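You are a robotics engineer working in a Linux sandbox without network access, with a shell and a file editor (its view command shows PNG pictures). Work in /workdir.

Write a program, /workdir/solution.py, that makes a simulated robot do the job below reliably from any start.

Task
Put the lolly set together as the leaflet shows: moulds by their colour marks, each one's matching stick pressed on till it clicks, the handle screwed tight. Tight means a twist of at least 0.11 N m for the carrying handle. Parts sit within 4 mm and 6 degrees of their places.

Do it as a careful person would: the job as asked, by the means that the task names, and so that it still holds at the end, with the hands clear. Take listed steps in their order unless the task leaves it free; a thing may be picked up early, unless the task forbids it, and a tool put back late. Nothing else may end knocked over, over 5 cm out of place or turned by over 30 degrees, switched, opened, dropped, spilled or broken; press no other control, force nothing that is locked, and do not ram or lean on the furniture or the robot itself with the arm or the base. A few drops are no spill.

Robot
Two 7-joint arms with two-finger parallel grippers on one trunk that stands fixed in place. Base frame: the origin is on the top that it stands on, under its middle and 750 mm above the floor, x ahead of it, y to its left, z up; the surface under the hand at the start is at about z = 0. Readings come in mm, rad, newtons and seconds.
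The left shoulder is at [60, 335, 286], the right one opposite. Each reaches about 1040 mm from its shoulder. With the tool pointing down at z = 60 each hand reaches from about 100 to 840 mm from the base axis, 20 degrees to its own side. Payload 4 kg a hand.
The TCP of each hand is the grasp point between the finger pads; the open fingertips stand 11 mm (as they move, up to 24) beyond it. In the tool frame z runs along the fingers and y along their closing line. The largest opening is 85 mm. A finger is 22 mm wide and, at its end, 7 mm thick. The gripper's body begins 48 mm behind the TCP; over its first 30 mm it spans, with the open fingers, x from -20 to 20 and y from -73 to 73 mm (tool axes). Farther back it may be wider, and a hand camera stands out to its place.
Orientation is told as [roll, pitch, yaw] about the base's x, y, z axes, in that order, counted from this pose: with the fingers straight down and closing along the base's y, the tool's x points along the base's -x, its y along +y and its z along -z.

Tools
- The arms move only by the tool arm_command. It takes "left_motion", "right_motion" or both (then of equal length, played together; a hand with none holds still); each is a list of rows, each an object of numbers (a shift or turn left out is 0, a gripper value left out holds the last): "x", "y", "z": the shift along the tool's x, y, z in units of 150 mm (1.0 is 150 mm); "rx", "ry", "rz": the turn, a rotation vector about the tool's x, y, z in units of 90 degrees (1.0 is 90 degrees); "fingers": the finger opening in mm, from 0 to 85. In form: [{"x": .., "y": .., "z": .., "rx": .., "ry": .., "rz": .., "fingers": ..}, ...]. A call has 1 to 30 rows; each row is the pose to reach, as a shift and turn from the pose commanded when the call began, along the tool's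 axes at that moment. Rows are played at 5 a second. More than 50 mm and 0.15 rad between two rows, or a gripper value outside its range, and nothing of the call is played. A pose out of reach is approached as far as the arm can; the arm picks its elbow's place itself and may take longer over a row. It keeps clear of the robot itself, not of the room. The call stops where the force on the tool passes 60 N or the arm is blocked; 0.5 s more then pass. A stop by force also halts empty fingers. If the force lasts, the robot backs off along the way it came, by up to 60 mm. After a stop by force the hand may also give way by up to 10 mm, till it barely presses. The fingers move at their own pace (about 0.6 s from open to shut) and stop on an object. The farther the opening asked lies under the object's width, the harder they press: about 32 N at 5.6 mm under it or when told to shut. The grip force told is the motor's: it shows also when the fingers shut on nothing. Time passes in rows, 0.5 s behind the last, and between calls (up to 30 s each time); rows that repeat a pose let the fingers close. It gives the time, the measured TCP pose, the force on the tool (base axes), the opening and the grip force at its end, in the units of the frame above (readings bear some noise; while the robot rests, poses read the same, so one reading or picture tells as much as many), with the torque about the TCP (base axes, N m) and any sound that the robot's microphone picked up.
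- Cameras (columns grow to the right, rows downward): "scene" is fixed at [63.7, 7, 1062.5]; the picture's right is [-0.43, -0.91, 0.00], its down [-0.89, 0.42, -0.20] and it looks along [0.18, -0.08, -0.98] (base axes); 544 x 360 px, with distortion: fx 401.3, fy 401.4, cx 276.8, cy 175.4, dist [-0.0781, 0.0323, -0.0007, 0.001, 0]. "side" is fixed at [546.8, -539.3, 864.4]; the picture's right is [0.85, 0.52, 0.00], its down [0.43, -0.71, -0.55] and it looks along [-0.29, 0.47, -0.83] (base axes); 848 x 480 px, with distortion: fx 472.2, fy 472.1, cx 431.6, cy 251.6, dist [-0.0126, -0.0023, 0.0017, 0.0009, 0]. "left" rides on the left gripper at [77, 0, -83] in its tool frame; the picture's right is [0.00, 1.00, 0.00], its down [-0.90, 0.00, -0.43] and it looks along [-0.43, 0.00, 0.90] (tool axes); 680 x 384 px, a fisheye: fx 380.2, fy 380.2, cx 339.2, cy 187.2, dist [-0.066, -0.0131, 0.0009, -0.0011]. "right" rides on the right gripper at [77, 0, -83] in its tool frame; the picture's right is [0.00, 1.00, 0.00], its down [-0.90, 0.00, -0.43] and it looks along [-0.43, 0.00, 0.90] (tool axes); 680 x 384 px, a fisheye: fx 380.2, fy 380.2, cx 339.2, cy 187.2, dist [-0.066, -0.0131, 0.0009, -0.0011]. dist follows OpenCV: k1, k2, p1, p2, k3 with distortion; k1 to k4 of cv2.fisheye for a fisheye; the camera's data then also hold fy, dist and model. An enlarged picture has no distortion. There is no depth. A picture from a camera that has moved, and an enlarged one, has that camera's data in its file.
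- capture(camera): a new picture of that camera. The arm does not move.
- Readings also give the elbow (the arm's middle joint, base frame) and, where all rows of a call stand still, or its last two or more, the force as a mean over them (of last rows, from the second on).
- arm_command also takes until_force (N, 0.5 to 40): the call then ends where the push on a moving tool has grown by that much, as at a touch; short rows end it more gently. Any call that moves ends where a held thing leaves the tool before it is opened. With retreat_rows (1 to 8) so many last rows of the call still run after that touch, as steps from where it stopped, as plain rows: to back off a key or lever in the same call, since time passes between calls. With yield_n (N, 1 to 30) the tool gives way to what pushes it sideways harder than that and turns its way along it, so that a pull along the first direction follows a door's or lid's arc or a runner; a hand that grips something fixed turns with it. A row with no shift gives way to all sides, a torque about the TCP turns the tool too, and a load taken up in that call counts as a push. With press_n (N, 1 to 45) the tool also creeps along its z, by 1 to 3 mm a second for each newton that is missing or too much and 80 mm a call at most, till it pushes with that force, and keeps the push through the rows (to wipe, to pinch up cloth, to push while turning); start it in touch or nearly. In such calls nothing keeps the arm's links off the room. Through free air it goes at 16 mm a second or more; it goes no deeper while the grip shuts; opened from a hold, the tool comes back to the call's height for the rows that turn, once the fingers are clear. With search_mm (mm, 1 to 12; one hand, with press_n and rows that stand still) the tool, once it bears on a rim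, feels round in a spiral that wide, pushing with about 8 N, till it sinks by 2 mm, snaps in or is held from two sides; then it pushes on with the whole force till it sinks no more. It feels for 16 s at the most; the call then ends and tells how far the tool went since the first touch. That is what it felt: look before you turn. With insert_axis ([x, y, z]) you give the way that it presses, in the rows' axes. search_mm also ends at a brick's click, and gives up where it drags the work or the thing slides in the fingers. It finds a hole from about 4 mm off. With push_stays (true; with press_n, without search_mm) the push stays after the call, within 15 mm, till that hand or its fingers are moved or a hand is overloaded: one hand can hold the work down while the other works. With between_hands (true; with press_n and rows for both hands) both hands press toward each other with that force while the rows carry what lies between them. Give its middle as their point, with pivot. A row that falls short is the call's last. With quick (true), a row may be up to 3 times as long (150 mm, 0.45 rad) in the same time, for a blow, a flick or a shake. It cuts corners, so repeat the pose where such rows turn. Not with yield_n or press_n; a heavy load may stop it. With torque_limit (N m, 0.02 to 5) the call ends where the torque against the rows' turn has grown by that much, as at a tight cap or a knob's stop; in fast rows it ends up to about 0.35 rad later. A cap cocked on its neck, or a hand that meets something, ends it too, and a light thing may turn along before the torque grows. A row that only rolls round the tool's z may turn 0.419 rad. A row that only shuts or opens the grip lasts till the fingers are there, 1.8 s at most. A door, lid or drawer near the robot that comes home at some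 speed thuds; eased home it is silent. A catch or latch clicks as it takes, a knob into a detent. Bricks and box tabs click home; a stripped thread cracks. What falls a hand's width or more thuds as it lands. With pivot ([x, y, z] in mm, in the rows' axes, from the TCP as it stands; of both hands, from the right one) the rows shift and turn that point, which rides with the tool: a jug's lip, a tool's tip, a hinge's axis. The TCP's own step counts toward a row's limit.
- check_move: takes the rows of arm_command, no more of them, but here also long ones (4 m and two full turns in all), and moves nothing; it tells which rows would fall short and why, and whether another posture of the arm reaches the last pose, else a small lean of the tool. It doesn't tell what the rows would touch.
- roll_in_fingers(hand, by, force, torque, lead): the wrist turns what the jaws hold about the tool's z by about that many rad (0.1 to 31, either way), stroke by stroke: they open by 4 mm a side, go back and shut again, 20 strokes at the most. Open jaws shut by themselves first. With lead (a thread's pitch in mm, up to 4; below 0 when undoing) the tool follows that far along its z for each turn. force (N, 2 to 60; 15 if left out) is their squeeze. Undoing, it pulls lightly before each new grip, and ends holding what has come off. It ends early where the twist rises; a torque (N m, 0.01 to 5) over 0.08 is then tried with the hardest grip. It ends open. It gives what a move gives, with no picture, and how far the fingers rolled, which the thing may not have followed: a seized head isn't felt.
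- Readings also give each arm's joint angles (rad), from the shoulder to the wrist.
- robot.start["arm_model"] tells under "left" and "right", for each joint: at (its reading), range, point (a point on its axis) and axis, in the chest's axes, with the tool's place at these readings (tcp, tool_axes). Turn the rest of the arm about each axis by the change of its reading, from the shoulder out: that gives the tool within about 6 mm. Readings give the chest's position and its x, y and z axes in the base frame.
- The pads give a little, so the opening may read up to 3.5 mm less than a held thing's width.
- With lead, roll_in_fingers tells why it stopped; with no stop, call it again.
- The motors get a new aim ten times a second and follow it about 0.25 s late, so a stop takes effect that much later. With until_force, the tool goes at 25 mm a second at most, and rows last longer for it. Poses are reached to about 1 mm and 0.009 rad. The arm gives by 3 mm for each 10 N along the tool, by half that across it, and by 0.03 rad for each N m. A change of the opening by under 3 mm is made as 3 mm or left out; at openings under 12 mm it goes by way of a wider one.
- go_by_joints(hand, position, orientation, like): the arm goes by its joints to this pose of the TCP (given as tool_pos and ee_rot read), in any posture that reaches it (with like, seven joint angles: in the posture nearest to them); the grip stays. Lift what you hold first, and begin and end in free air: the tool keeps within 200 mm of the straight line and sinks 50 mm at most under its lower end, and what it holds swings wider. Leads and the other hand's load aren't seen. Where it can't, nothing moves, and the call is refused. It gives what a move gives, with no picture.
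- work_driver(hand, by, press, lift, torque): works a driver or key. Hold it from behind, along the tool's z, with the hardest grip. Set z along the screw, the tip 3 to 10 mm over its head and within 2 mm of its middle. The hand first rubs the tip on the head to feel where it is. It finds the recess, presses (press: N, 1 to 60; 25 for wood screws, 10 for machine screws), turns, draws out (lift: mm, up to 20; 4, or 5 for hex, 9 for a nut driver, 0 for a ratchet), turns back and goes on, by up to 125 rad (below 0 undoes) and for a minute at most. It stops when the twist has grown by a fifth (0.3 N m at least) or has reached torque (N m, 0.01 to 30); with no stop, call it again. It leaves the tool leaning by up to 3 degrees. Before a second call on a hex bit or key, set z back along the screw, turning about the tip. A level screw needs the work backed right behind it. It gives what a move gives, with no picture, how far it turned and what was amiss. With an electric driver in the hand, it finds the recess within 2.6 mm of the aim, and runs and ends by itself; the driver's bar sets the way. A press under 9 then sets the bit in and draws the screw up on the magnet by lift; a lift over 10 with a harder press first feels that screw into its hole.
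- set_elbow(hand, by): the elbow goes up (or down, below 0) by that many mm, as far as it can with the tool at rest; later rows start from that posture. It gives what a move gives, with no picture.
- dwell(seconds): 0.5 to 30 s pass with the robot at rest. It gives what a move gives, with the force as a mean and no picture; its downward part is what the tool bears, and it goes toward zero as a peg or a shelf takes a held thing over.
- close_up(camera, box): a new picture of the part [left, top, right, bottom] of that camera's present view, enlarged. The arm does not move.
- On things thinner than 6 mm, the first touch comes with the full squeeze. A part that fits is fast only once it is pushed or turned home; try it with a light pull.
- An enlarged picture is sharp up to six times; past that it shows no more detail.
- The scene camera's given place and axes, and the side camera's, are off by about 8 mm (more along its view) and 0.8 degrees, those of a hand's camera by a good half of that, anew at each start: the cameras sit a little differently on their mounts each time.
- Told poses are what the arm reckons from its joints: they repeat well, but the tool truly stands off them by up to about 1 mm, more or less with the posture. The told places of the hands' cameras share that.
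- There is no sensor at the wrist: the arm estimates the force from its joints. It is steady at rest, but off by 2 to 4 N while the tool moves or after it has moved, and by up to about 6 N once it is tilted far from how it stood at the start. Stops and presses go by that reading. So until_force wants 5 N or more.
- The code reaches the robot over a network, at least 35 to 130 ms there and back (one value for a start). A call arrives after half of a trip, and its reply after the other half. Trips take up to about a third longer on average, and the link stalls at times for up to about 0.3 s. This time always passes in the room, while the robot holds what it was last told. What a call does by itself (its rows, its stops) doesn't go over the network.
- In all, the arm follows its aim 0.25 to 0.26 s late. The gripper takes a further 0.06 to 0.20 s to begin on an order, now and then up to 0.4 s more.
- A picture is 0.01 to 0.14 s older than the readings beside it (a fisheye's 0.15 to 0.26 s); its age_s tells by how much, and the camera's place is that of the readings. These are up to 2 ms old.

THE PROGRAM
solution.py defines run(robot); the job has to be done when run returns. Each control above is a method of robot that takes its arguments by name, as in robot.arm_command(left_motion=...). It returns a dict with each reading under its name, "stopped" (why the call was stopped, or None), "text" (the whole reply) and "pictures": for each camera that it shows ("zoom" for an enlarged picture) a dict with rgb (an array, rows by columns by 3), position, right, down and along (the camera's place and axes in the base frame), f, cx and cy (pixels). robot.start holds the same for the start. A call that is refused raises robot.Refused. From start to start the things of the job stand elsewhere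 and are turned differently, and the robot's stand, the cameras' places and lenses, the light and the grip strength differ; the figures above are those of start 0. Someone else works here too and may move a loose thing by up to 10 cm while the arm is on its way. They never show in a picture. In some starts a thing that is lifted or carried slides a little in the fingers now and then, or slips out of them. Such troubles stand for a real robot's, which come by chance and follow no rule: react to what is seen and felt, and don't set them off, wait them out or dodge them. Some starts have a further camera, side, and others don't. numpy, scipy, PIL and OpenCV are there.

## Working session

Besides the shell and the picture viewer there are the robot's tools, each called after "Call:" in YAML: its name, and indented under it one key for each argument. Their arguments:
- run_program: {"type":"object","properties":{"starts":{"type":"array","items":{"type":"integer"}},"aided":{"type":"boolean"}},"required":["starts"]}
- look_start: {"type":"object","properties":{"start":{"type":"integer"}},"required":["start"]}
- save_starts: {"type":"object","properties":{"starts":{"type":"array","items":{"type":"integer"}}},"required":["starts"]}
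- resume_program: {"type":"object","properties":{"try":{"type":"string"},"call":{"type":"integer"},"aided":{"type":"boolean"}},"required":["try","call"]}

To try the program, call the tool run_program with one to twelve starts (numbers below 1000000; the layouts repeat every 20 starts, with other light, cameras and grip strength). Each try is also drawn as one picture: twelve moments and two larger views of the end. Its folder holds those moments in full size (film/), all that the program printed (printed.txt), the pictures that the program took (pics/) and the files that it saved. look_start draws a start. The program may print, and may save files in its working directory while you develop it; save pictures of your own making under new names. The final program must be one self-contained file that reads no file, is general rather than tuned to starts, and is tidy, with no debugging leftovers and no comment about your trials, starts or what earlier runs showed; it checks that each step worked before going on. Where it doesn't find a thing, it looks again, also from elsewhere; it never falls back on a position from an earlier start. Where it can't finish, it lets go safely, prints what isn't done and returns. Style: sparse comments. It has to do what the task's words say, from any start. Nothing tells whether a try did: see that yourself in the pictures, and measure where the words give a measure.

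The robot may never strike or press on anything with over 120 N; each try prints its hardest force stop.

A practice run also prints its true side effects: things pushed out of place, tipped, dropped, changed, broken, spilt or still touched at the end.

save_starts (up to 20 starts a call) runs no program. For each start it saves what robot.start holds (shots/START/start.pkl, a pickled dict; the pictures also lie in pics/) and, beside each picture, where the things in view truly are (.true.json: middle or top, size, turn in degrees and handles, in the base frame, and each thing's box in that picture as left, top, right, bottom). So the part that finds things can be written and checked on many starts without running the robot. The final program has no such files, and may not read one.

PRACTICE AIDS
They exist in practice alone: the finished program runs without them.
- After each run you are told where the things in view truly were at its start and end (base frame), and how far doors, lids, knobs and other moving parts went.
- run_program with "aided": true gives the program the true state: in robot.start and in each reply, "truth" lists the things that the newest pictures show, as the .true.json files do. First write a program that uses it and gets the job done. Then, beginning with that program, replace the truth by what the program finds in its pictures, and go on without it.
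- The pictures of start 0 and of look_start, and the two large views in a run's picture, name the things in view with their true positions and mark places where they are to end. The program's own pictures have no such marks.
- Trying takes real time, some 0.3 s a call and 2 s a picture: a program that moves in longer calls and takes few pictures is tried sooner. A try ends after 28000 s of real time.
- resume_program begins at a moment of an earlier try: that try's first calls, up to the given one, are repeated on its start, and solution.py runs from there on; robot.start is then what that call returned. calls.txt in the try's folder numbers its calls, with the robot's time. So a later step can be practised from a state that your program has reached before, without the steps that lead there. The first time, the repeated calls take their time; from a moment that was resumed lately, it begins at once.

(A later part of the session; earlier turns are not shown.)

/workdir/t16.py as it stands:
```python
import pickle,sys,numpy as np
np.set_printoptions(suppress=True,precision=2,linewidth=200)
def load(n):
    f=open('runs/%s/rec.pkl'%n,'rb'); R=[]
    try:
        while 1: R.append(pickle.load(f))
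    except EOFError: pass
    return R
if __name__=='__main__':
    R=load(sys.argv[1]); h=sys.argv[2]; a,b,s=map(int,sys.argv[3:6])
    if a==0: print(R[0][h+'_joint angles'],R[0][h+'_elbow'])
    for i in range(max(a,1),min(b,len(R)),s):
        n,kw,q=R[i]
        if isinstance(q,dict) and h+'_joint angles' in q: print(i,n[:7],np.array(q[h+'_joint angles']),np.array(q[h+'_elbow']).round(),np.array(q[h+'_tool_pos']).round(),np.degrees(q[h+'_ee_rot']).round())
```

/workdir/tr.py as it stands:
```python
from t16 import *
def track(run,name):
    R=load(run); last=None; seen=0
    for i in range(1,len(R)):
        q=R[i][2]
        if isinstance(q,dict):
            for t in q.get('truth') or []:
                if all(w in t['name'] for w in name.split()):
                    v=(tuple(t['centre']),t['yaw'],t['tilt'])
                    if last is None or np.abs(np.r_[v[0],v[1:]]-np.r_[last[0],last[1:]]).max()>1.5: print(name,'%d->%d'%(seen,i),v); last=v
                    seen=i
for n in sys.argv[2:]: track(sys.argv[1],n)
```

```bash
cd /workdir; ./lg 023_start36 '== orange stick' 95
```

```text
== orange stick
 grip 1 left w7+26 lean20 z19 final1
#308 t536 right=19 [380.4, -399.3, 331] F[1, 0, 0] g23.5/0 
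#310 t540 left_=17 [225.2, 252.7, 209.1] F[2, 0, -1] g32.7/0 
#311 t542 left_=4 until=10 [226.2, 252.5, 174.1] F[1, -1, -1] g32.7/0 
 look_at 1.1 q0.94 [225.5 256. 74.6] yaw 88.4 tilt 0 TRUE [226, 256, 75] yaw -92 tilt 0 
#313 t544 left_=2 [224.9, 251.5, 157.3] F[-1, 0, 0] g32.7/0 
#314 t547 left_=11 until=7 [226, 251.9, 115.1] F[1, 0, 0] g32.7/0 
#315 t549 left_=2 [226, 251.8, 115.1] F[1, 0, 0] g8.1/35 
#316 t551 left_=8 [225, 252.5, 190.3] F[1, 0, 0] g8.1/35 
#318 t555 left_=14 [313.8, -64.1, 232.8] F[0, -1, 0] g23.5/0 
DROP orange stick [313.8 -64.1 232.8]
#319 t556 left_=2 [313.6, -64.3, 232.9] F[-1, -1, 0] g0/28 
PRINT test drop of orange stick
#320 t558 left_=2 [313.6, -64.3, 232.9] F[-1, -1, 0] g8.1/0 
#322 t562 left_=16 [377.5, 400.7, 331] F[1, 0, -1] g8.1/0 
#324 t565 right=9 [397.5, -100.5, 308.2] F[-1, -3, 1] g85.3/0 
#327 t569 right=14 [307.6, -71.2, 304.3] F[0, 0, -1] g85.3/0 
#330 t573 right=14 [273.6, 18.3, 308.3] F[0, -2, 1] g85.3/0 
 track_stand True q0.89 [281. -63.9 0. ] yaw 8.8 tilt 0 TRUE [281, -64, 35] yaw -81 tilt 0 
 find_in_seat None q0.11 None TRUE [316, -69, 109] yaw -81 tilt 76 
 search orange stick q0.90 [315.7 -69. 108.3] yaw 94.6 tilt 76 
#333 t578 right=12 [303.6, -47.1, 309.3] F[-1, -1, 1] g85.3/0 
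#334 t581 right=11 [331.4, -105.6, 309.4] F[0, 0, 2] g85.3/0 
#337 t586 right=17 [275.8, -70.4, 359.7] F[1, -2, -2] g85.3/0 
#340 t590 right=17 [231.4, -21.3, 309.4] F[1, -2, 0] g85.3/0 
 track_stand True q0.95 [281.1 -63.8 0. ] yaw 8.8 tilt 0 TRUE [281, -64, 35] yaw -81 tilt 0 
 find_in_seat [301.6 7.6 7.8] yaw 98.6 tilt 0 q1.00 [302.3 8.2 50.5] yaw 98.8 tilt 0 TRUE [301, 7, 51] yaw 99 tilt 0 
 find_in_seat [ 259. -135.2 7.5] yaw 98.7 tilt 0.2 q0.98 [ 259.9 -135.9 50.5] yaw 98.8 tilt 0 TRUE [259, -135, 51] yaw -81 tilt 0 
 find_in_seat [249.3 -68.1 7.6] yaw 98.2 tilt 0.2 q0.97 [249.5 -68.7 50.5] yaw 98.8 tilt 0 TRUE [249, -68, 51] yaw 98 tilt 0 
 find_in_seat [238.1 -0.8 7.9] yaw 98.4 tilt 0.1 q0.98 [239.1 -1.5 50.5] yaw 98.8 tilt 0 TRUE [238, -1, 51] yaw 99 tilt 0 
 inspect q0.98 [281.1 -63.8 0. ] yaw 8.8 tilt 0 TRUE [281, -64, 35] yaw -81 tilt 0 
== orange stick
 grip 4.8 right w7+26 lean46 z20 final1
#343 t596 right=19 [278, -65.2, 268.7] F[0, -1, 0] g33.2/0 
#344 t600 right=18 [323.1, -105.9, 229.9] F[0, 2, 1] g33.2/0 
#345 t603 right=5 until=10 [322.9, -106.5, 183.2] F[1, 1, 1] g33.2/0 
 look_at 5.2 q0.97 [315.4 -69.4 109.6] yaw 99.3 tilt 76.1 TRUE [316, -69, 109] yaw -81 tilt 76 
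#347 t604 right=3 [324.6, -105.6, 167.6] F[0, 1, 2] g33.2/0 
#348 t608 right=11 until=7 [325.3, -105.9, 124.9] F[1, 2, 3] g33.2/0 
#349 t609 right=2 [324.2, -105.9, 125.2] F[-1, 0, 3] g8.1/35 
#350 t611 right=9 [326.2, -106.4, 200.2] F[0, 1, 0] g8.1/35 
#352 t615 right=14 [319.2, -84.7, 221.8] F[2, 0, 1] g8.1/34 
#353 t619 right=13 [313.8, -64.6, 222.2] F[0, 0, 0] g8.1/35 
#354 t620 right=3 until=10 [313.8, -65.4, 206.5] F[0, 0, 1] g8.1/35 
 look_in_hand False q0.07 [313. -59.5 166.3] yaw -81.3 tilt 0.2 d[-0. -0. 0.] r[0. 0. 0.] TRUE [313, -60, 165] yaw 99 tilt 1 
#357 t625 right=19 [410.1, -9.6, 202.8] F[-1, -2, 0] g8.1/35 
#359 t631 left_=20 [401.5, 179.7, 277.1] F[1, 1, 0] g85.3/0 
#363 t636 left_=20 [380.9, 400.5, 329.1] F[2, 0, 0] g85.3/0 
 show q0.74 [395.2 -9.5 163.5] yaw -179.4 tilt 28.6 d[-0.4 -0. 1.2] r[-0.1 1.6 -0.4] TRUE [394, -10, 164] yaw 0 tilt 29 
#365 t641 right=19 [313.4, -65.2, 207.7] F[0, 0, 1] g8.1/35 
 look_in_hand False q0.02 [312.3 -59.4 166.1] yaw -81.6 tilt 0.2 d[-0. -0. 0.] r[0. 0. 0.] TRUE [313, -61, 166] yaw 98 tilt 1 
 track_stand False q0.54 [281.1 -63.8 0. ] yaw 8.8 tilt 0 TRUE [281, -64, 35] yaw -81 tilt 0 
#369 t646 right=20 [269.2, -63.8, 400.3] F[-1, -1, -2] g8.1/35 
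 track_stand False q0.46 [281.1 -63.8 0. ] yaw 8.8 tilt 0 TRUE [281, -64, 35] yaw -81 tilt 0 
#372 t651 right=18 [280.8, -75.9, 400.9] F[-1, -1, 0] g8.1/35 
 track_stand False q0.31 [281.1 -63.8 0. ] yaw 8.8 tilt 0 TRUE [281, -64, 35] yaw -81 tilt 0 
#375 t655 right=14 [253.1, -53.8, 398.5] F[1, -1, 1] g8.1/34 
 track_stand False q0.39 [281.1 -63.8 0. ] yaw 8.8 tilt 0 TRUE [281, -64, 35] yaw -81 tilt 0 
PRINT the stand is not to be seen
== orange stick
#378 t657 left_=3 [379.4, 429.7, 330.2] F[2, 0, -1] g85.3/0 
#380 t660 right=13 [325.1, 21.1, 297.2] F[-1, -1, 0] g8.1/35 
#381 t663 right=12 [390.5, 89.7, 205.3] F[0, -1, 1] g8.1/35 
#383 t668 left_=20 [381.2, 278.5, 278.2] F[1, 1, 1] g85.3/0 
#387 t673 left_=20 [379.6, 429.4, 330.1] F[0, -1, -1] g85.3/0 
 show q0.72 [375.4 88.9 165.1] yaw -179.5 tilt 28.6 d[-0.4 0.6 0.6] r[-0.2 -0. -0.1] TRUE [375, 89, 166] yaw 0 tilt 29 
#389 t678 right=19 [312.3, -64.5, 209.1] F[0, 0, 0] g8.1/34 
 look_in_hand False q0.05 [311.7 -58.8 166.7] yaw -81.5 tilt 0.4 d[ 0. -0. 0.] r[0. 0. 0.] TRUE [311, -60, 167] yaw 98 tilt 1 
#392 t683 right=19 [409.9, -9.8, 205.7] F[-1, -2, 0] g8.1/35 
#394 t688 left_=20 [398.8, 178.4, 276.2] F[1, 2, 0] g85.3/0 
#398 t694 left_=20 [379.8, 400.1, 329.9] F[0, 0, 0] g85.3/0 
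 show q0.74 [395. -11.3 166.5] yaw -179.6 tilt 28.6 d[ 0.2 0.5 -0.7] r[ 0.1 -0.1 0.2] TRUE [394, -10, 167] yaw 0 tilt 29 
#400 t698 right=19 [312, -64.8, 207.8] F[1, 0, 0] g8.1/35 
```

```bash
cd /workdir; python tr.py 023_start36 'orange stick' 'yellow stick' | head -40; cat src/g_plan.py
```

```text
orange stick 0->1 ((226.0, 256.0, 75.0), -92.0, 0)
orange stick 315->316 ((225.0, 257.0, 150.0), -91.0, 1)
orange stick 317->318 ((316.0, -69.0, 109.0), -81.0, 76)
orange stick 348->349 ((314.0, -69.0, 109.0), -81.0, 75)
orange stick 349->350 ((317.0, -69.0, 185.0), -80.0, 75)
orange stick 351->352 ((299.0, -66.0, 190.0), 32.0, 45)
orange stick 352->353 ((313.0, -59.0, 181.0), 99.0, 2)
orange stick 353->354 ((313.0, -60.0, 165.0), 99.0, 1)
orange stick 356->357 ((394.0, -10.0, 164.0), 0.0, 29)
orange stick 364->365 ((313.0, -61.0, 166.0), 98.0, 1)
orange stick 368->369 ((269.0, -64.0, 358.0), 0.0, 7)
orange stick 371->372 ((281.0, -76.0, 359.0), 90.0, 7)
orange stick 374->375 ((259.0, -56.0, 357.0), 160.0, 14)
orange stick 379->380 ((317.0, 7.0, 258.0), 81.0, 29)
orange stick 380->381 ((375.0, 89.0, 166.0), 0.0, 29)
orange stick 388->389 ((311.0, -60.0, 167.0), 98.0, 1)
orange stick 391->392 ((394.0, -10.0, 167.0), 0.0, 29)
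orange stick 399->400 ((311.0, -60.0, 166.0), 98.0, 0)
orange stick 403->404 ((269.0, -63.0, 358.0), 0.0, 7)
orange stick 406->407 ((281.0, -76.0, 358.0), 90.0, 7)
orange stick 409->410 ((258.0, -56.0, 358.0), 160.0, 14)
orange stick 414->415 ((316.0, 8.0, 259.0), 81.0, 29)
orange stick 415->416 ((375.0, 89.0, 166.0), 0.0, 29)
orange stick 416->417 ((374.0, 89.0, 48.0), 0.0, 29)
orange stick 417->418 ((294.0, 91.0, 28.0), 175.0, 113)
orange stick 695->696 ((295.0, 90.0, 104.0), 174.0, 113)
orange stick 697->698 ((363.0, 86.0, 151.0), -137.0, 73)
orange stick 698->699 ((445.0, 9.0, 150.0), -179.0, 70)
orange stick 706->707 ((447.0, 23.0, 172.0), 94.0, 100)
orange stick 707->708 ((448.0, 23.0, 170.0), 93.0, 100)
orange stick 723->724 ((382.0, 10.0, 169.0), 90.0, 89)
orange stick 731->732 ((410.0, -9.0, 188.0), -179.0, 45)
orange stick 732->733 ((409.0, -10.0, 183.0), -179.0, 45)
orange stick 745->746 ((411.0, -30.0, 170.0), -180.0, 2)
orange stick 753->754 ((313.0, -60.0, 167.0), -81.0, 0)
orange stick 756->757 ((312.0, -58.0, 166.0), -81.0, 0)
orange stick 757->758 ((312.0, -59.0, 131.0), -80.0, 0)
orange stick 758->759 ((313.0, -58.0, 86.0), -81.0, 0)
yellow stick 0->1 ((220.0, -365.0, 75.0), -90.0, 0)
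yellow stick 293->294 ((219.0, -365.0, 150.0), -90.0, 0)
# ---------------------------------------------------------------- choosing grips

Grip = namedtuple('Grip', 'pose width cost final')  # pose: of the tool, in the part's frame; final: fit for putting it in
Plan = namedtuple('Plan', 'cost hand grip opening slide', defaults=(np.inf, None, None, None, None))
PRESS_SPOTS = {'mould': [(44, 45), (22, 45), (66, 45)],  # along a lying part's axis, and how high it stays under a finger
               'stick': [(24, 14), (-28, 11), (-44, 7), (2, 52)], 'handle': [(115, 32), (80, 20), (45, 16)]}


def grip_pose(along, heading, pitch, depth, width):
    """The fingertips reach depth beyond the point of the part's axis that lies at along."""
    return shift(z=along) @ pointing(heading, pitch) @ shift(z=depth - fingertip(width))


@cache
def grips_for(kind):
    grips = []
    for heading, pitch in product((0, 90, 180, 270), range(-150, 151, 10)):
        broad, aside, choices = heading % 180 == 0, abs(pitch) >= 40, []
        if kind == 'mould':
            for along, depth in product((76, 62, 48, 34, 20, 10) if aside else (76,), (9, 5, 1)):
                width = np.interp(along, (0, 85), (17.2, 24) if broad else (35.2, 43.8))
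                final = along == 76 and abs(pitch) <= 50
                cost = 0.12 * (9 - depth) + (0.8 * (not broad) if final else 0.02 * abs(along - 36) + 2 * (along > 50))
                choices.append((along, depth, width, cost, final))
        elif kind == 'stick':
            lowest = 7 + 11 * abs(np.sin(np.radians(pitch))) + 12 * np.cos(np.radians(pitch))
            if broad and abs(pitch) <= 50:
                choices.append((lowest, 12, 7, 0, True))
            if aside:
                choices += [(32, depth, 7 if broad else 22, 3.5 - 0.15 * depth, False) for depth in (7, 3)]
            if abs(pitch) >= 70 and not broad:
                choices += [(along, depth, 12, 1.2 - 0.15 * depth, False) for along in (-24, -34) for depth in (8, 5, 3)]
        else:
            if pitch == 0:
                choices.append((115, 9, 32, 0, True))
            if aside:
                choices += [(along, depth, 12, 0.15 * (9 - depth) + 0.03 * abs(along - 76), False)
                            for along in (84, 76, 66, 56, 46) for depth in (9, 6, 3)]
                choices += [(along, 6, 32, 4, False) for along in (114, 121)]
        grips += [Grip(grip_pose(along, heading, pitch, depth, width), width, cost, final)
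                  for along, depth, width, cost, final in choices]
    return grips


def skin(piece, spacing):
    """Points spread over a convex piece's surface."""
    points = [piece]
    for a, b, c in piece[ConvexHull(piece).simplices]:
        steps = np.linspace(0, 1, int(max(norm(b - a), norm(c - a), norm(c - b)) / spacing * 1.5) + 2)
        uv = grid(steps, steps).reshape(-1, 2)
        points.append(a + uv[uv.sum(1) <= 1.001] @ (b - a, c - a))
    points = np.vstack(points)
    return points[np.unique(np.round(points / spacing), axis=0, return_index=True)[1]]


@cache
def gripper_skin(gap):
    """Points on the fingertips, on the linkages, and on the rest of the hand."""
    groups = (fingers(gap)[:2], 4), (fingers(gap)[2:], 8), (WRIST, 16)
    return [np.vstack([skin(piece, spacing) for piece in group]) for group, spacing in groups]


class Relief:
    """The heights of all that is on the table."""
    CELL, CORNER = 1.5, np.array([-150, -900])
    MARGINS, WEIGHTS = (1.5, 4, 8, 14, 22, 32), (30, 4, 1.2, 0.4)

    def __init__(self, points, pieces):
        self.heights, self.widened = np.zeros((1200, 700), np.float32), {}
        for piece in sorted(pieces, key=lambda piece: piece[:, 2].max()):
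            fill(self.heights, (piece[:, :2] - self.CORNER) / self.CELL, piece[:, 2].max())
        np.maximum.at(self.heights, self.cells(points), points[:, 2])

    def cells(self, points):
        index = np.clip(np.round((points[:, :2] - self.CORNER) / self.CELL).astype(int), 0, (699, 1199))
        return index[:, 1], index[:, 0]

    def depths(self, points, *margins):
        """How far each point lies under the highest thing within each margin of it."""
        for margin in set(margins) - set(self.widened):
            disk = cv2.getStructuringElement(cv2.MORPH_ELLIPSE, (2 * round(margin / self.CELL) + 1,) * 2)
            self.widened[margin] = cv2.dilate(self.heights, disk)
        cells = self.cells(points)
        return np.array([self.widened[margin][cells] for margin in margins]) - points[:, 2]

    def crowding(self, T, gap):
        """0 where the hand has room to spare, over 10 where it would touch something."""
        cost = 0.0
        for first, points in enumerate(gripper_skin(round(gap))):
            points, margins = apply(T, points), self.MARGINS[first:first + 4]
            cost = max(cost, ramp(self.depths(points, *margins).max(1) + margins[0], 0, 4) @ self.WEIGHTS,
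                       40 * ramp(points[:, 0].max() - WORK_AREA[0][1], -20, 10))
        return cost

    def headroom(self, T, gap, load=None):
        """The least height at which the hand in this pose, and its load, pass over everything."""
        rises = []
        for points, margin, spare in ((np.vstack(gripper_skin(round(gap))), 32, 55), (load, 22, 13)):
            if points is not None:
                points = apply(T, points)
                rises.append(spare + max(self.depths(points, margin).max(), MOULD_TOP - points[:, 2].min()))
        return T[2, 3] + max(rises)

    def clearing(self, hand, near):
        """A place close by and in easy reach, with nothing high around it."""
        places = grid(np.arange(330, 411, 20.0), SIDE[hand] * np.arange(-110, 331, 20.0), [0.0]).reshape(-1, 3)
        around = np.vstack([ring(r, r, 0) for r in (10, 45, 80)])
        return min(places, key=lambda place: self.depths(place + around, 22).mean() + norm((place - near)[:2]) / 12)


def effort(hand, T):
    """What it costs this hand to come down into the pose."""
    worst = max(strain(hand, shift(z=rise) @ T) for rise in (0, max(0, OVERHEAD - T[2, 3])))
    lean = angle(T[:3, 2], DOWN)
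    across = -SIDE[hand] * T[1, 3]
    return 1.5 * worst + 50 * (worst > 1) + (lean / 32) ** 2 + 0.3 * ramp(across, -100, 100) + 4 * ramp(across, 170, 300)


def way_out(T):
    """The most upward direction in which the open fingers slide off what they hold."""
    way = -DOWN - T[2, 1] * T[:3, 1]
    return way / norm(way)


def placing(hand, grip, width, seats, relief):
    """The cheapest of the seats for a part held in this grip, with its cost."""
    costs = [effort(hand, seat @ grip) + relief.crowding(seat @ grip, width + 6) / 3 for seat in seats]
    return min(costs), seats[int(np.argmin(costs))]


def choose_grip(part, T, seats, relief, limit=40):
    """The best way to pick the part up from pose T."""
    options = []
    for grip in part.grips:
        tool = T @ grip.pose
        slope = abs(90 - angle(tool[:3, 1], DOWN))
        if angle(tool[:3, 2], DOWN) < 62 and slope < 50:
            options += [(grip.cost + 4 * (not grip.final) + effort(hand, tool) + (slope / 30) ** 2, hand, grip) for hand in HANDS]
    best = Plan()
    for cost, hand, grip in sorted(options, key=lambda option: option[0]):
        if cost >= min(best.cost, limit):
            break
        cost += part.penalty(hand, T @ grip.pose)
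        if grip.final:
            cost += min(placing(hand, grip.pose, grip.width, seats, relief)[0], 7)
        for spare, dearer in ((26, 0), (14, 0.4), (7, 1.5)):
            total = cost + dearer + relief.crowding(T @ grip.pose, grip.width + spare)
            if total < best.cost:
                best = Plan(total, hand, grip, grip.width + spare)
    return best


def touches(part, relief, gap):
    """Costs, hands and poses for setting the fingertips on top of the part, the best first."""
    body, found = apply(part.pose, part.skin), []
    tips = box((-11, -gap / 2 - 7, fingertip(gap)), (11, gap / 2 + 7, fingertip(gap)))
    for rank, (along, height) in enumerate(PRESS_SPOTS[part.kind]):
        top = min(body[abs(part.skin[:, 2] - along) < 4, 2].max(), body[:, 2].min() + height if tilt(part.pose) > 60 else np.inf)
        spot = np.r_[apply(part.pose, (0, 0, along))[:2], top]
        for heading, way, lean in product(range(0, 360, 30), range(0, 360, 45), (0, 20, 35, 50)):
            if lean or not way:
                attitude = turn('z', way) @ turn('y', lean) @ pointing(heading - way)
                corners = apply(attitude, tips)
                T = shift(*(spot - corners[corners[:, 2] < corners[:, 2].min() + 2].mean(0))) @ attitude
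                cost = rank + relief.crowding(T, gap)
                if cost < 12:
                    found += [(cost + effort(hand, T) + part.penalty(hand, T), hand, T) for hand in HANDS]
    return sorted((touch for touch in found if touch[0] < 20), key=lambda touch: touch[0])


def choose_drag(part, seats, relief, gap=8):
    """The best way to slide a hemmed-in part, under the fingertips, toward where it can be gripped."""
    body, found = apply(part.pose, part.skin), touches(part, relief, gap)[:60]
    clearing, best = relief.clearing(nearer_hand(part.last_seen), part.last_seen), Plan()

    def overlap(slide):
        return (relief.depths(body + slide, 1.5) > 4).sum()

    for heading, length in product(range(0, 360, 15), (30, 60, 90, 125)):
        slides = np.outer(np.linspace(0, length, length // 10 + 1), turn('z', heading)[:3, 0])
        cost = length / 80 + norm((part.last_seen + slides[-1] - clearing)[:2]) / 100
        cost += 0.15 * (max(map(overlap, slides)) - overlap(0))
        if cost > 12:
            continue
        easiest = 20, None, None
        for start, hand, T in found:
            if start < easiest[0] - 1:
                poses = [shift(*slide) @ T for slide in slides[:0:-2]]
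                worst = max(relief.crowding(P, gap) for P in poses) + effort(hand, poses[0])
                easiest = min(easiest, (max(start, worst), hand, T), key=lambda touch: touch[0])
        cost += easiest[0] / 3
        if easiest[1] and cost < best.cost:
            cost += min(choose_grip(part, shift(*slides[-1]) @ part.pose, seats, relief, min(16, best.cost - cost)).cost, 20)
            if cost < best.cost:
                best = Plan(cost, easiest[1], Grip(inverse(part.pose) @ easiest[2], 0, 0, False), gap, slides[-1])
    return best


def choose_handover(giver, part, seats, relief, near):
    """The giver's pose and the other hand's grip for passing the part over."""
    taker, given = OTHER[giver], inverse(part.held)
    body = np.vstack(gripper_skin(round(part.width + 14)))
    best = 30, None, None
    for grip in part.grips:
        a, b = given[:3, 2], grip.pose[:3, 2]
        if not 55 < angle(a, b) < 150 or grip.cost + 6 * (not grip.final) >= best[0]:
            continue
        room = distance(fingers(grip.width + 20) + WRIST, apply(inverse(grip.pose) @ given, body)).min()
        if room < 3:
            continue
        cost = grip.cost + 3 * ramp(room, 12, 3)
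        cost += min(placing(taker, grip.pose, grip.width, seats, relief)[0], 9) if grip.final else 6
        down, across = (a + b) / norm(a + b), (b - a) / norm(b - a) * SIDE[giver]
        level = pose(np.array([np.cross(down, across), across, -down])) @ shift(*-apply(given, (0, 0, 15)))
        for inward, yaw, forward, sideways in product((0, 0.5, 1), (0, -30, 30), (0, -25, 25), (0, -20, 20)):
            x, y = near[:2] + inward * ((360, 0) - near[:2])
            total = cost + 2 * inward + (abs(yaw) + abs(forward) + abs(sideways)) / 200
            if total >= best[0]:
                continue
            T = shift(x, y) @ turn('z', yaw) @ turn('y', forward) @ turn('x', sideways) @ level
            rise = max(relief.headroom(T @ given, part.width, part.load()) - (T @ given)[2, 3],
                       relief.headroom(T @ grip.pose, grip.width + 20) - (T @ grip.pose)[2, 3])
            T = shift(z=rise) @ T
            worst = max(strain(hand, T @ tool @ shift(z=-back))
                        for hand, tool in ((giver, given), (taker, grip.pose)) for back in (0, 70))
            total += rise / 100 + 2 * worst + 50 * (worst > 1) + part.penalty(taker, T @ grip.pose)
            if total < best[0]:
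                best = total, T @ given, grip
    if best[1] is None:
        raise Setback(f'the {part.name} cannot be passed from hand to hand')
    return best[1:]


class Part:
    def __init__(self, kind, colour=None):
        self.kind, self.colour, self.name = kind, colour, f'{colour} {kind}' if colour else kind
        self.shape = {'mould': MOULD, 'stick': STICK, 'handle': HANDLE}[kind]
        self.top = {'mould': MOULD[1:], 'stick': STICK_TOP, 'handle': HANDLE[1:]}[kind]  # what shows once it is in place
        self.looks = {'mould': (colour, 'dark'), 'stick': colour, 'handle': 'plain'}[kind]
        self.points, self.grips = np.vstack(self.shape), grips_for(kind)
        self.skin = np.vstack([skin(piece, 4) for piece in solid(self.shape)])
        self.pose = None                           # in the base frame, while it is not in a hand
        self.hand = self.held = self.width = None  # while it is: which one, its pose in the tool frame, the opening
        self.last_seen = self.unseen_at = None
        self.failed, self.setbacks, self.sweeps, self.presses = [], 0, 0, 0
        self.fastened, self.done = kind == 'mould', False

    def load(self):
        return apply(self.held, self.skin)

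    def penalty(self, hand, T):
        """What earlier failures say against this pose of the hand."""
        return sum(weight for other, tried, weight in self.failed if hand == other and apart(T, tried, np.eye(3) * 40) < 14)

    def pieces(self):
        return [] if self.pose is None else [apply(self.pose, piece) for piece in solid(self.shape)]

    def stands(self):
        return self.pose is not None and tilt(self.pose) < 1

    def facing(self, T, direction):
        """A round part's pose, spun about its axis so that its x points as near to direction as it can."""
        x, y, _ = np.asarray(direction) @ T[:3, :3]
        return T @ turn('z', np.degrees(np.arctan2(y, x))) if self.kind == 'handle' else T

    def rest_at(self, T):
        self.hand = self.pose = None
        if T is not None:
            self.pose = shift(z=max(0, -apply(T, self.points)[:, 2].min())) @ self.facing(T, -DOWN)
            self.last_seen = apply(T, self.points).mean(0)

    def lose(self, where):
        self.hand, self.pose, self.last_seen = None, None, where

    def hold(self, hand, held, width):
        """The shutting fingers square the part up and centre it between them."""
        side = max((held[:3, k] * way for k in (0, 1) for way in (1, -1)), key=lambda axis: axis[1])
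        held = nudged(held, np.r_[0, 0, 0, swing(side, (0, 1, 0))], PAD)
        self.hand, self.held, self.width, self.pose = hand, shift(y=-held[1, 3]) @ held, width, None

    def fit_to_place(self):
        pitch, along = angle(self.held[:3, 2], DOWN), apply(inverse(self.held), PAD)[2]
        if self.kind == 'stick':
            return pitch < 60 and along > 0 and self.width < 11
        return pitch < 60 and along > 64 if self.kind == 'mould' else pitch < 12 and along > 105
```

```bash
cd /workdir; cat runs/023_start34/printed.txt | head -40; python tr.py 023_start34 'blue stick' 'red stick' 'orange stick' | head -70; grep -n 'DROP\|PRINT' runs/023_start34/log.txt | head -30
```

```text
test drop of blue mould
test drop of yellow stick
test drop of orange stick
the orange stick is not fast yet
test drop of red stick
the fingers did not get hold of the red stick
the fingers did not get hold of the red stick
test drop of blue stick
there is no way to get at the blue stick
there is no way to get at the blue stick
there is no way to get at the blue stick
there is no way to get at the blue stick
there is no way to get at the blue stick
test drop of green stick
the blue stick is no longer where it was
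there is no way to get at the blue stick
the blue stick is no longer where it was
there is no way to get at the blue stick
there is no way to get at the blue stick
there is no way to get at the blue stick
there is no way to get at the blue stick
there is no way to get at the blue stick
there is no way to get at the blue stick
Not done: blue stick
blue stick 0->1 ((225.0, 392.0, 75.0), -88.0, 0)
blue stick 517->518 ((227.0, 393.0, 75.0), -88.0, 0)
blue stick 673->674 ((227.0, 393.0, 150.0), -88.0, 0)
blue stick 675->676 ((255.0, 260.0, 164.0), -150.0, 18)
blue stick 676->677 ((-71.0, 199.0, 30.0), 63.0, 109)
blue stick 677->678 ((58.0, -150.0, -713.0), -57.0, 119)
blue stick 678->679 ((114.0, -137.0, -732.0), -13.0, 105)
red stick 0->1 ((231.0, 248.0, 75.0), -88.0, 0)
red stick 465->466 ((230.0, 247.0, 151.0), -88.0, 0)
red stick 467->468 ((303.0, 153.0, 159.0), 7.0, 19)
red stick 468->469 ((281.0, 293.0, 33.0), -82.0, 75)
red stick 469->470 ((241.0, 363.0, 28.0), 107.0, 105)
red stick 517->518 ((252.0, 365.0, 59.0), 107.0, 44)
red stick 519->520 ((344.0, 329.0, 119.0), 90.0, 16)
red stick 527->528 ((350.0, 300.0, 127.0), -180.0, 46)
red stick 528->529 ((349.0, 300.0, 124.0), -180.0, 46)
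red stick 540->541 ((349.0, 300.0, 157.0), -180.0, 46)
red stick 542->543 ((345.0, 330.0, 120.0), 90.0, 16)
red stick 558->559 ((350.0, 316.0, 113.0), 180.0, 26)
red stick 570->571 ((350.0, 316.0, 148.0), 180.0, 26)
red stick 572->573 ((345.0, 330.0, 120.0), 90.0, 15)
red stick 573->574 ((344.0, 330.0, 62.0), 90.0, 17)
red stick 574->575 ((423.0, 329.0, 29.0), 92.0, 119)
red stick 605->606 ((423.0, 329.0, 105.0), 92.0, 119)
red stick 607->608 ((412.0, 330.0, 155.0), 89.0, 119)
red stick 615->616 ((395.0, 303.0, 197.0), 9.0, 80)
red stick 629->630 ((405.0, 110.0, 169.0), 0.0, 9)
red stick 637->638 ((347.0, 71.0, 166.0), 88.0, 1)
red stick 641->642 ((347.0, 72.0, 131.0), 89.0, 0)
red stick 642->643 ((347.0, 73.0, 86.0), 88.0, 1)
red stick 1197->1198 ((349.0, 71.0, 87.0), 86.0, 2)
orange stick 0->1 ((228.0, 320.0, 75.0), -88.0, 0)
orange stick 373->374 ((228.0, 320.0, 75.0), -86.0, 0)
orange stick 374->375 ((228.0, 319.0, 150.0), -86.0, 0)
orange stick 376->377 ((302.0, 156.0, 169.0), 4.0, 29)
orange stick 377->378 ((345.0, 2.0, 168.0), 89.0, 0)
orange stick 381->382 ((345.0, 3.0, 165.0), 89.0, 0)
orange stick 382->383 ((346.0, 4.0, 130.0), 89.0, 0)
orange stick 383->384 ((347.0, 12.0, 95.0), 88.0, 13)
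orange stick 384->385 ((344.0, 5.0, 87.0), 88.0, 2)
orange stick 415->416 ((345.0, 4.0, 92.0), 88.0, 0)
orange stick 416->417 ((345.0, 3.0, 86.0), 88.0, 0)
orange stick 451->452 ((345.0, 5.0, 89.0), 89.0, 0)
orange stick 452->453 ((345.0, 4.0, 86.0), 89.0, 0)
orange stick 1197->1198 ((345.0, 3.0, 86.0), 86.0, 0)
188:DROP blue mould [280.7   8.8 198.7]
190:PRINT test drop of blue mould
311:DROP yellow stick [ 313.1 -130.2  209.6]
313:PRINT test drop of yellow stick
416:DROP orange stick [345.6   9.2 134.3]
418:PRINT test drop of orange stick
460:PRINT the orange stick is not fast yet
516:DROP red stick [330.3  98.9 204.8]
518:PRINT test drop of red stick
590:PRINT the fingers did not get hold of the red stick
615:PRINT the fingers did not get hold of the red stick
733:DROP blue stick [262.1 137.7 205.1]
735:PRINT test drop of blue stick
803:PRINT there is no way to get at the blue stick
833:PRINT there is no way to get at the blue stick
861:PRINT there is no way to get at the blue stick
889:PRINT there is no way to get at the blue stick
917:PRINT there is no way to get at the blue stick
931:DROP green stick [262.7 -84.4 242.7]
933:PRINT test drop of green stick
1063:PRINT the blue stick is no longer where it was
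1091:PRINT there is no way to get at the blue stick
1125:PRINT the blue stick is no longer where it was
1154:PRINT there is no way to get at the blue stick
1182:PRINT there is no way to get at the blue stick
1210:PRINT there is no way to get at the blue stick
1238:PRINT there is no way to get at the blue stick
1266:PRINT there is no way to get at the blue stick
1294:PRINT there is no way to get at the blue stick
1363:PRINT Not done: blue stick
```

```bash
cd /workdir; cat runs/023_start31/printed.txt | head -40; python tr.py 023_start31 'yellow stick' | head -30; cat src/b_shapes.py; cat src/f_arms.py
```

```text
test drop of red mould
test drop of yellow stick
the yellow stick does not come out into the open
the yellow stick is no longer where it was
the yellow stick does not come out into the open
the arm did not get through: stopped in row 16 (right hand): the arm was blocked (arm near the robot's body); the commanded pose is now the measured one
the arm did not get through: out of reach
test drop of orange stick
test drop of blue stick
the arm did not get through: out of reach
the arm did not get through: out of reach
the arm did not get through: stopped in row 7 (right hand): the arm was blocked (arm near the robot's body); the commanded pose is now the measured one
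the arm did not get through: out of reach
the arm did not get through: out of reach
the arm did not get through: out of reach
the arm did not get through: out of reach
the arm did not get through: out of reach
the arm did not get through: stopped in row 1 (right hand): the arm was blocked (arm near the robot's body); the commanded pose is now the measured one
Not done: yellow stick
yellow stick 0->1 ((220.0, -365.0, 75.0), -90.0, 0)
yellow stick 310->311 ((219.0, -364.0, 150.0), -90.0, 0)
yellow stick 312->313 ((161.0, -371.0, 58.0), -69.0, 115)
yellow stick 313->314 ((113.0, -371.0, 18.0), -14.0, 105)
yellow stick 524->525 ((113.0, -369.0, 18.0), -14.0, 105)
# ---------------------------------------------------------------- shapes: lists of convex pieces

def ring(a, b, z, power=2.0, count=28):
    t = np.linspace(0, 2 * np.pi, count, endpoint=False)
    c, s = np.cos(t), np.sin(t)
    r = (abs(c) ** power + abs(s) ** power) ** (-1 / power)
    return np.c_[a * r * c, b * r * s, np.full(count, float(z))]


def lathe(*levels, power=2.0):
    return np.vstack([ring(a, b, z, power) for a, b, z in levels])


def slab(half_thickness, *levels):
    return np.array([(sx * w, sy * half_thickness, z) for w, z in levels for sx in (-1, 1) for sy in (-1, 1)])


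def box(low, high):
    return np.array([(x, y, z) for x in (low[0], high[0]) for y in (low[1], high[1]) for z in (low[2], high[2])], float)


def solid(shape):
    return [piece for piece in shape if np.ptp(piece[:, 2])]


def grown(piece, margin):
    return (piece[:, None] + box([-margin] * 3, [margin] * 3)).reshape(-1, 3)


def distance(shape, points):
    """About how far the points lie outside the shape."""
    faces = [ConvexHull(piece).equations for piece in shape]
    return np.min([(points @ f[:, :3].T + f[:, 3]).max(-1) for f in faces], axis=0)


BOARD, DECK, BOSS, MOULD_TOP = 10.0, 57.0, 69.0, 95.0
PLACES = [(row, column) for row in (1, -1) for column in (1, 0, -1)]
MARKS = [box((56 * r - 5, 68 * c - 18, DECK), (56 * r + 5, 68 * c + 18, DECK))[::2] for r, c in PLACES]
STAND = [box((-65, -113, 0), (65, 113, DECK)), lathe((14, 14, DECK), (14, 14, BOSS))]
RACK = box((-40, -17, -75), (40, 17, 0))  # what a stick hangs in, in the stick's frame
MOULD = [lathe((17.6, 8.6, 0), (21.9, 12, 85), power=4.25), ring(19, 10.4, 85, 4.25)]
STICK_TOP = [lathe((26, 15.6, 0), (26, 15.6, 4), (25, 14.6, 5), power=4),
             slab(3.4, (7.8, 4), (11, 38.5), (9.5, 43.5), (5.5, 46))]
STICK = STICK_TOP + [lathe((19, 9.3, 0), (15.5, 7, -6), power=4), slab(1.3, (6, 0), (6, -55), (4.8, -58.5), (2, -60))]
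HANDLE = [lathe((2.5, 2.5, 0), (3.9, 3.9, 1.5), (3.9, 3.9, 10)), lathe((6, 6, 10), (6, 6, 105)),
          lathe((13, 13, 105), (16, 16, 108), (16, 16, 122), (13, 13, 125))]
PAD = np.array([0, 0, 13.0])
CAMERA = pose(np.array([[0, 1, 0], [-0.902, 0, -0.4317], [-0.4317, 0, 0.902]]).T, (77, 0, -83))


def fingertip(gap):
    """How far the fingertips stand beyond the TCP at this opening."""
    return np.interp(gap, (0, 24, 50, 70, 85), (24, 24, 21.5, 16.5, 11))


def fingers(gap):
    """Both fingertips, then both linkages."""
    g, tip = gap / 2, fingertip(gap)
    pad = (g, tip), (g + 7, tip), (g + 11.5, tip - 7), (g + 13, tip - 38), (g, tip - 38)
    links = [(g + 2, tip - 38), (g + 14, tip - 38), (g + 31, tip - 46),
             (62 + 0.26 * g, -60), (62 + 0.2 * g, -72 - 0.5 * g), (8, -95)]
    half = [np.array([(x, y, z) for x in (-w, w) for y, z in side]) for w, side in ((11, pad), (18, links))]
    return [piece * (1, way, 1) for piece in half for way in (1, -1)]


WRIST = [np.vstack([box((-20, -22, -48), (20, 22, -78)), lathe((38, 42, -95), (38, 42, -140))]),
         lathe((47, 47, -138), (47, 47, -360)), box((-56, -17, -120), (-30, 17, -80)),
         box((30, -16, -135), (99, 16, -78)), box((30, -46, -190), (82, 46, -138))]


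# ---------------------------------------------------------------- moving the arms

UPPER_ARM, FOREARM, WRIST_TO_TCP = 421.0, 314.5, 310.0
ARM_BASES = np.array([(60, 335), (60, -335)])
OVERHEAD = 230.0
DOWN = np.array([0, 0, -1.0])
TOOL_AT_REST = np.diag([-1.0, 1.0, -1.0])


def pointing(heading, pitch=0.0):
    """Fingers down with the camera's side toward heading; pitch swings the fingers to that side."""
    return turn('z', heading) @ turn('y', -pitch) @ turn('x', 180)


def aimed(attitude, target, distance):
    """The tool pose in which the hand's camera looks at target from that distance."""
    return shift(*(target - apply(attitude @ CAMERA, (0, 0, distance)))) @ attitude


def posture(hand, T):
    """Shoulder-to-wrist distance, wrist bend and wrist roll with the elbow up."""
    span = apply(T, (0, 0, -WRIST_TO_TCP)) - (60, 331 * SIDE[hand], 286)
    distance = norm(span)
    out = span / distance
    up = out * out[2] - (0, 0, 1)
    along = np.clip((FOREARM ** 2 - UPPER_ARM ** 2 + distance ** 2) / (2 * distance), -FOREARM, FOREARM)
    forearm = (along * out + np.sqrt(FOREARM ** 2 - along ** 2) * up / norm(up)) @ T[:3, :3]
    return distance, angle(forearm, (0, 0, 1)), np.degrees(np.arctan2(forearm[1], forearm[0]))


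def strain(hand, T):
    """0 for an easy pose, 1 at the edge of what the arm surely reaches."""
    distance, bend, roll = posture(hand, T)
    corners = apply(T, [(0, 0, 10), (85, 0, -100), (0, 55, -60), (0, -55, -60)])
    room = norm(corners[:, None, :2] - ARM_BASES).min()
    return max(0, (272 - distance) / 18, (distance - 660) / 55, (bend - 95) / 17, (30 - bend) / 18,
               (abs(roll) - 125) / 35, (95 - room) / 30)


def route(hand, start, goal, roll, step):
    """Poses from start to goal, turning the way that the wrist allows, and the wrist's roll at the end."""
    def split(T):
        lean = swing(DOWN, T[:3, 2])
        x = matrix(-lean) @ T[:3, 0]
        return np.r_[T[:3, 3], lean, np.degrees(np.arctan2(x[1], x[0]))]

    a, b = split(start), split(goal)
    ways = []
    for extra in (0, -360, 360):
        b[6] = a[6] + wrap(b[6] - a[6]) + extra
        count = max(norm(b[:3] - a[:3]) / step, (norm(b[3:6] - a[3:6]) + np.radians(abs(b[6] - a[6]))) / 0.135)
        poses = [pose(matrix(v[3:6]), v[:3]) @ pointing(v[6]) for v in np.linspace(a, b, int(count) + 2)]
        rolls = np.unwrap([roll] + [posture(hand, T)[2] for T in poses], period=360)
        ways.append((poses[1:], rolls[-1]))
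        if abs(rolls[-1]) <= max(180, abs(rolls[1]) + 10):
            return ways[-1]
    return min(ways, key=lambda way: abs(way[1]))


REST = {hand: shift(380, 400 * SIDE[hand], 330) @ pointing(0) for hand in HANDS}
ASIDE = {hand: shift(380, 560 * SIDE[hand], 330) @ pointing(0) for hand in HANDS}
JOINTS_ASIDE = [-0.62, 0.2, 0.0, 1.56, 0.0, 1.38, 0.62]  # elbow up, all joints far from their ends


class Arms:
    def __init__(self, robot):
        self.robot, self.readings, self.heard = robot, robot.start, ''
        self.mounts = {hand: np.eye(4) for hand in HANDS}

    def call(self, control, **arguments):
        try:
            self.readings = getattr(self.robot, control)(**arguments)
        except self.robot.Refused as refusal:
            raise Setback(f'{control} was refused: {refusal}') from refusal
        self.heard += ''.join(line for line in self.readings['text'].splitlines() if 'heard' in line)
        if 'left the tool' in (self.readings['stopped'] or ''):
            raise Setback('a part slipped out of the fingers')
        return self.readings

    def sounds(self):
        """What was heard since this was last asked."""
        heard, self.heard = self.heard, ''
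        return heard

    def tool(self, hand):
        attitude = Rotation.from_euler('xyz', self.readings[f'{hand}_ee_rot']).as_matrix()
        return pose(attitude @ TOOL_AT_REST, self.readings[f'{hand}_tool_pos'])

    def gap(self, hand):
        return self.readings[f'{hand}_finger_gap']

    def joints(self, hand):
        return np.array(self.readings[f'{hand}_joint angles'])

    def wound_up(self, hand):
        return abs(self.joints(hand)[2]) > 1.6 or self.joints(hand)[5] < 0

    def aside(self, hand):
        return abs(self.joints(hand) - JOINTS_ASIDE).max() < 0.6

    def swing_aside(self, hand):
        self.call('go_by_joints', hand=hand, position=ASIDE[hand][:3, 3].tolist(), orientation=[0, 0, np.pi], like=JOINTS_ASIDE)

    def rows(self, hand, poses, fingers=None):
        back, rows, before = inverse(self.tool(hand)), [], np.zeros(3)
        for T in poses:
            short = rotvec(back @ T)
            long = short * (1 - 2 * np.pi / max(norm(short), 1e-9))
            before = long if norm(long - before) < norm(short - before) else short
            values = np.r_[(back @ T)[:3, 3] / 150, before / (np.pi / 2)].round(6)
            rows.append(dict(zip(('x', 'y', 'z', 'rx', 'ry', 'rz'), values.tolist())))
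            if fingers is not None:
                rows[-1]['fingers'] = float(np.clip(fingers, 0, 85))
        return rows

    def play(self, paths, fingers=None, **options):
        """Moves the hands through their poses; returns why they stopped short, or None."""
        length = max(map(len, paths.values()))
        paths = {hand: poses + poses[-1:] * (length - len(poses)) for hand, poses in paths.items()}
        for chunk in np.array_split(np.arange(length), (length + 21) // 22):
            motions = {f'{hand}_motion': self.rows(hand, [poses[k] for k in chunk], fingers) for hand, poses in paths.items()}
            reply = self.call('arm_command', **motions, **options)
            if reply['stopped'] or 'out of reach' in reply['text']:
                return reply['stopped'] or 'out of reach'
        return None

    def reaches(self, hand, poses):
        some = poses[::-((len(poses) + 29) // 30)][::-1]
        try:
            return 'would fall short' not in self.robot.check_move(**{f'{hand}_motion': self.rows(hand, some)})['text']
        except self.robot.Refused:
            return False

    def path(self, hand, goals, step=45.0):
        poses = [self.tool(hand)]
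        roll = -SIDE[hand] * np.degrees(self.joints(hand)[6])
        for goal in goals:
            more, roll = route(hand, poses[-1], goal, roll, step)
            poses += more
        return poses[1:] + poses[-1:]

    def travel(self, paths, fingers=None):
        stopped = self.play(paths, fingers)
        if stopped:
            raise Setback(f'the arm did not get through: {stopped}')

    def move(self, hand, *goals, step=45.0):
        self.travel({hand: self.path(hand, goals, step)})

    def feel(self, hand, goal, force, slowly=14):
        """Goes straight to goal, slowly at the end; True if a touch ended it."""
        way = self.tool(hand)[:3, 3] - goal[:3, 3]
        left = [d for d in np.r_[0:slowly:2, slowly + 2:600:12] if d < norm(way)][::-1]
        return bool(self.play({hand: [shift(*(way * d / norm(way))) @ goal for d in left] + [goal]}, until_force=force))

    def press(self, hand, force, slide=np.zeros(3), **options):
        """Presses straight down, standing still or sliding along."""
        tool = self.tool(hand)
        poses = [shift(*(slide * share)) @ tool for share in np.linspace(0, 1, 5 + int(norm(slide) / 7))]
        self.play({hand: poses}, press_n=force, insert_axis=(DOWN @ tool[:3, :3]).tolist(), **options)

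    def grip(self, hand, opening):
        self.play({hand: [self.tool(hand)] * 2}, opening)

    def look(self, hand, points=None, half=230):
        """A picture from the hand's camera, enlarged to hold these points."""
        lens = self.robot.start['pictures'][hand]
        height, width = lens['rgb'].shape[:2]
        low, high = np.array([lens['cx'] - half, 0]), np.array([lens['cx'] + half, 0.75 * height])
        if points is not None:
            local = apply(inverse(self.tool(hand) @ CAMERA @ self.mounts[hand]), points)
            off = norm(local[:, :2])[:, None] + 1e-6
            uv = local[:, :2] / off * np.arctan2(off, local[:, 2:]) * lens['f'] + (lens['cx'], lens['cy'])
            middle, half = (uv.min(0) + uv.max(0)) / 2, np.clip(np.ptp(uv, axis=0).max() / 2 + 30, 110, 260)
            middle = np.clip(middle, 0, (width, height))
            low, high = np.maximum(middle - half, 0), np.minimum(middle + half, (width, height))
        picture = self.robot.close_up(camera=hand, box=[int(v) for v in (*low, *high)])['pictures']['zoom']
        return View(picture, self.mounts[hand], self.gap(hand))
```

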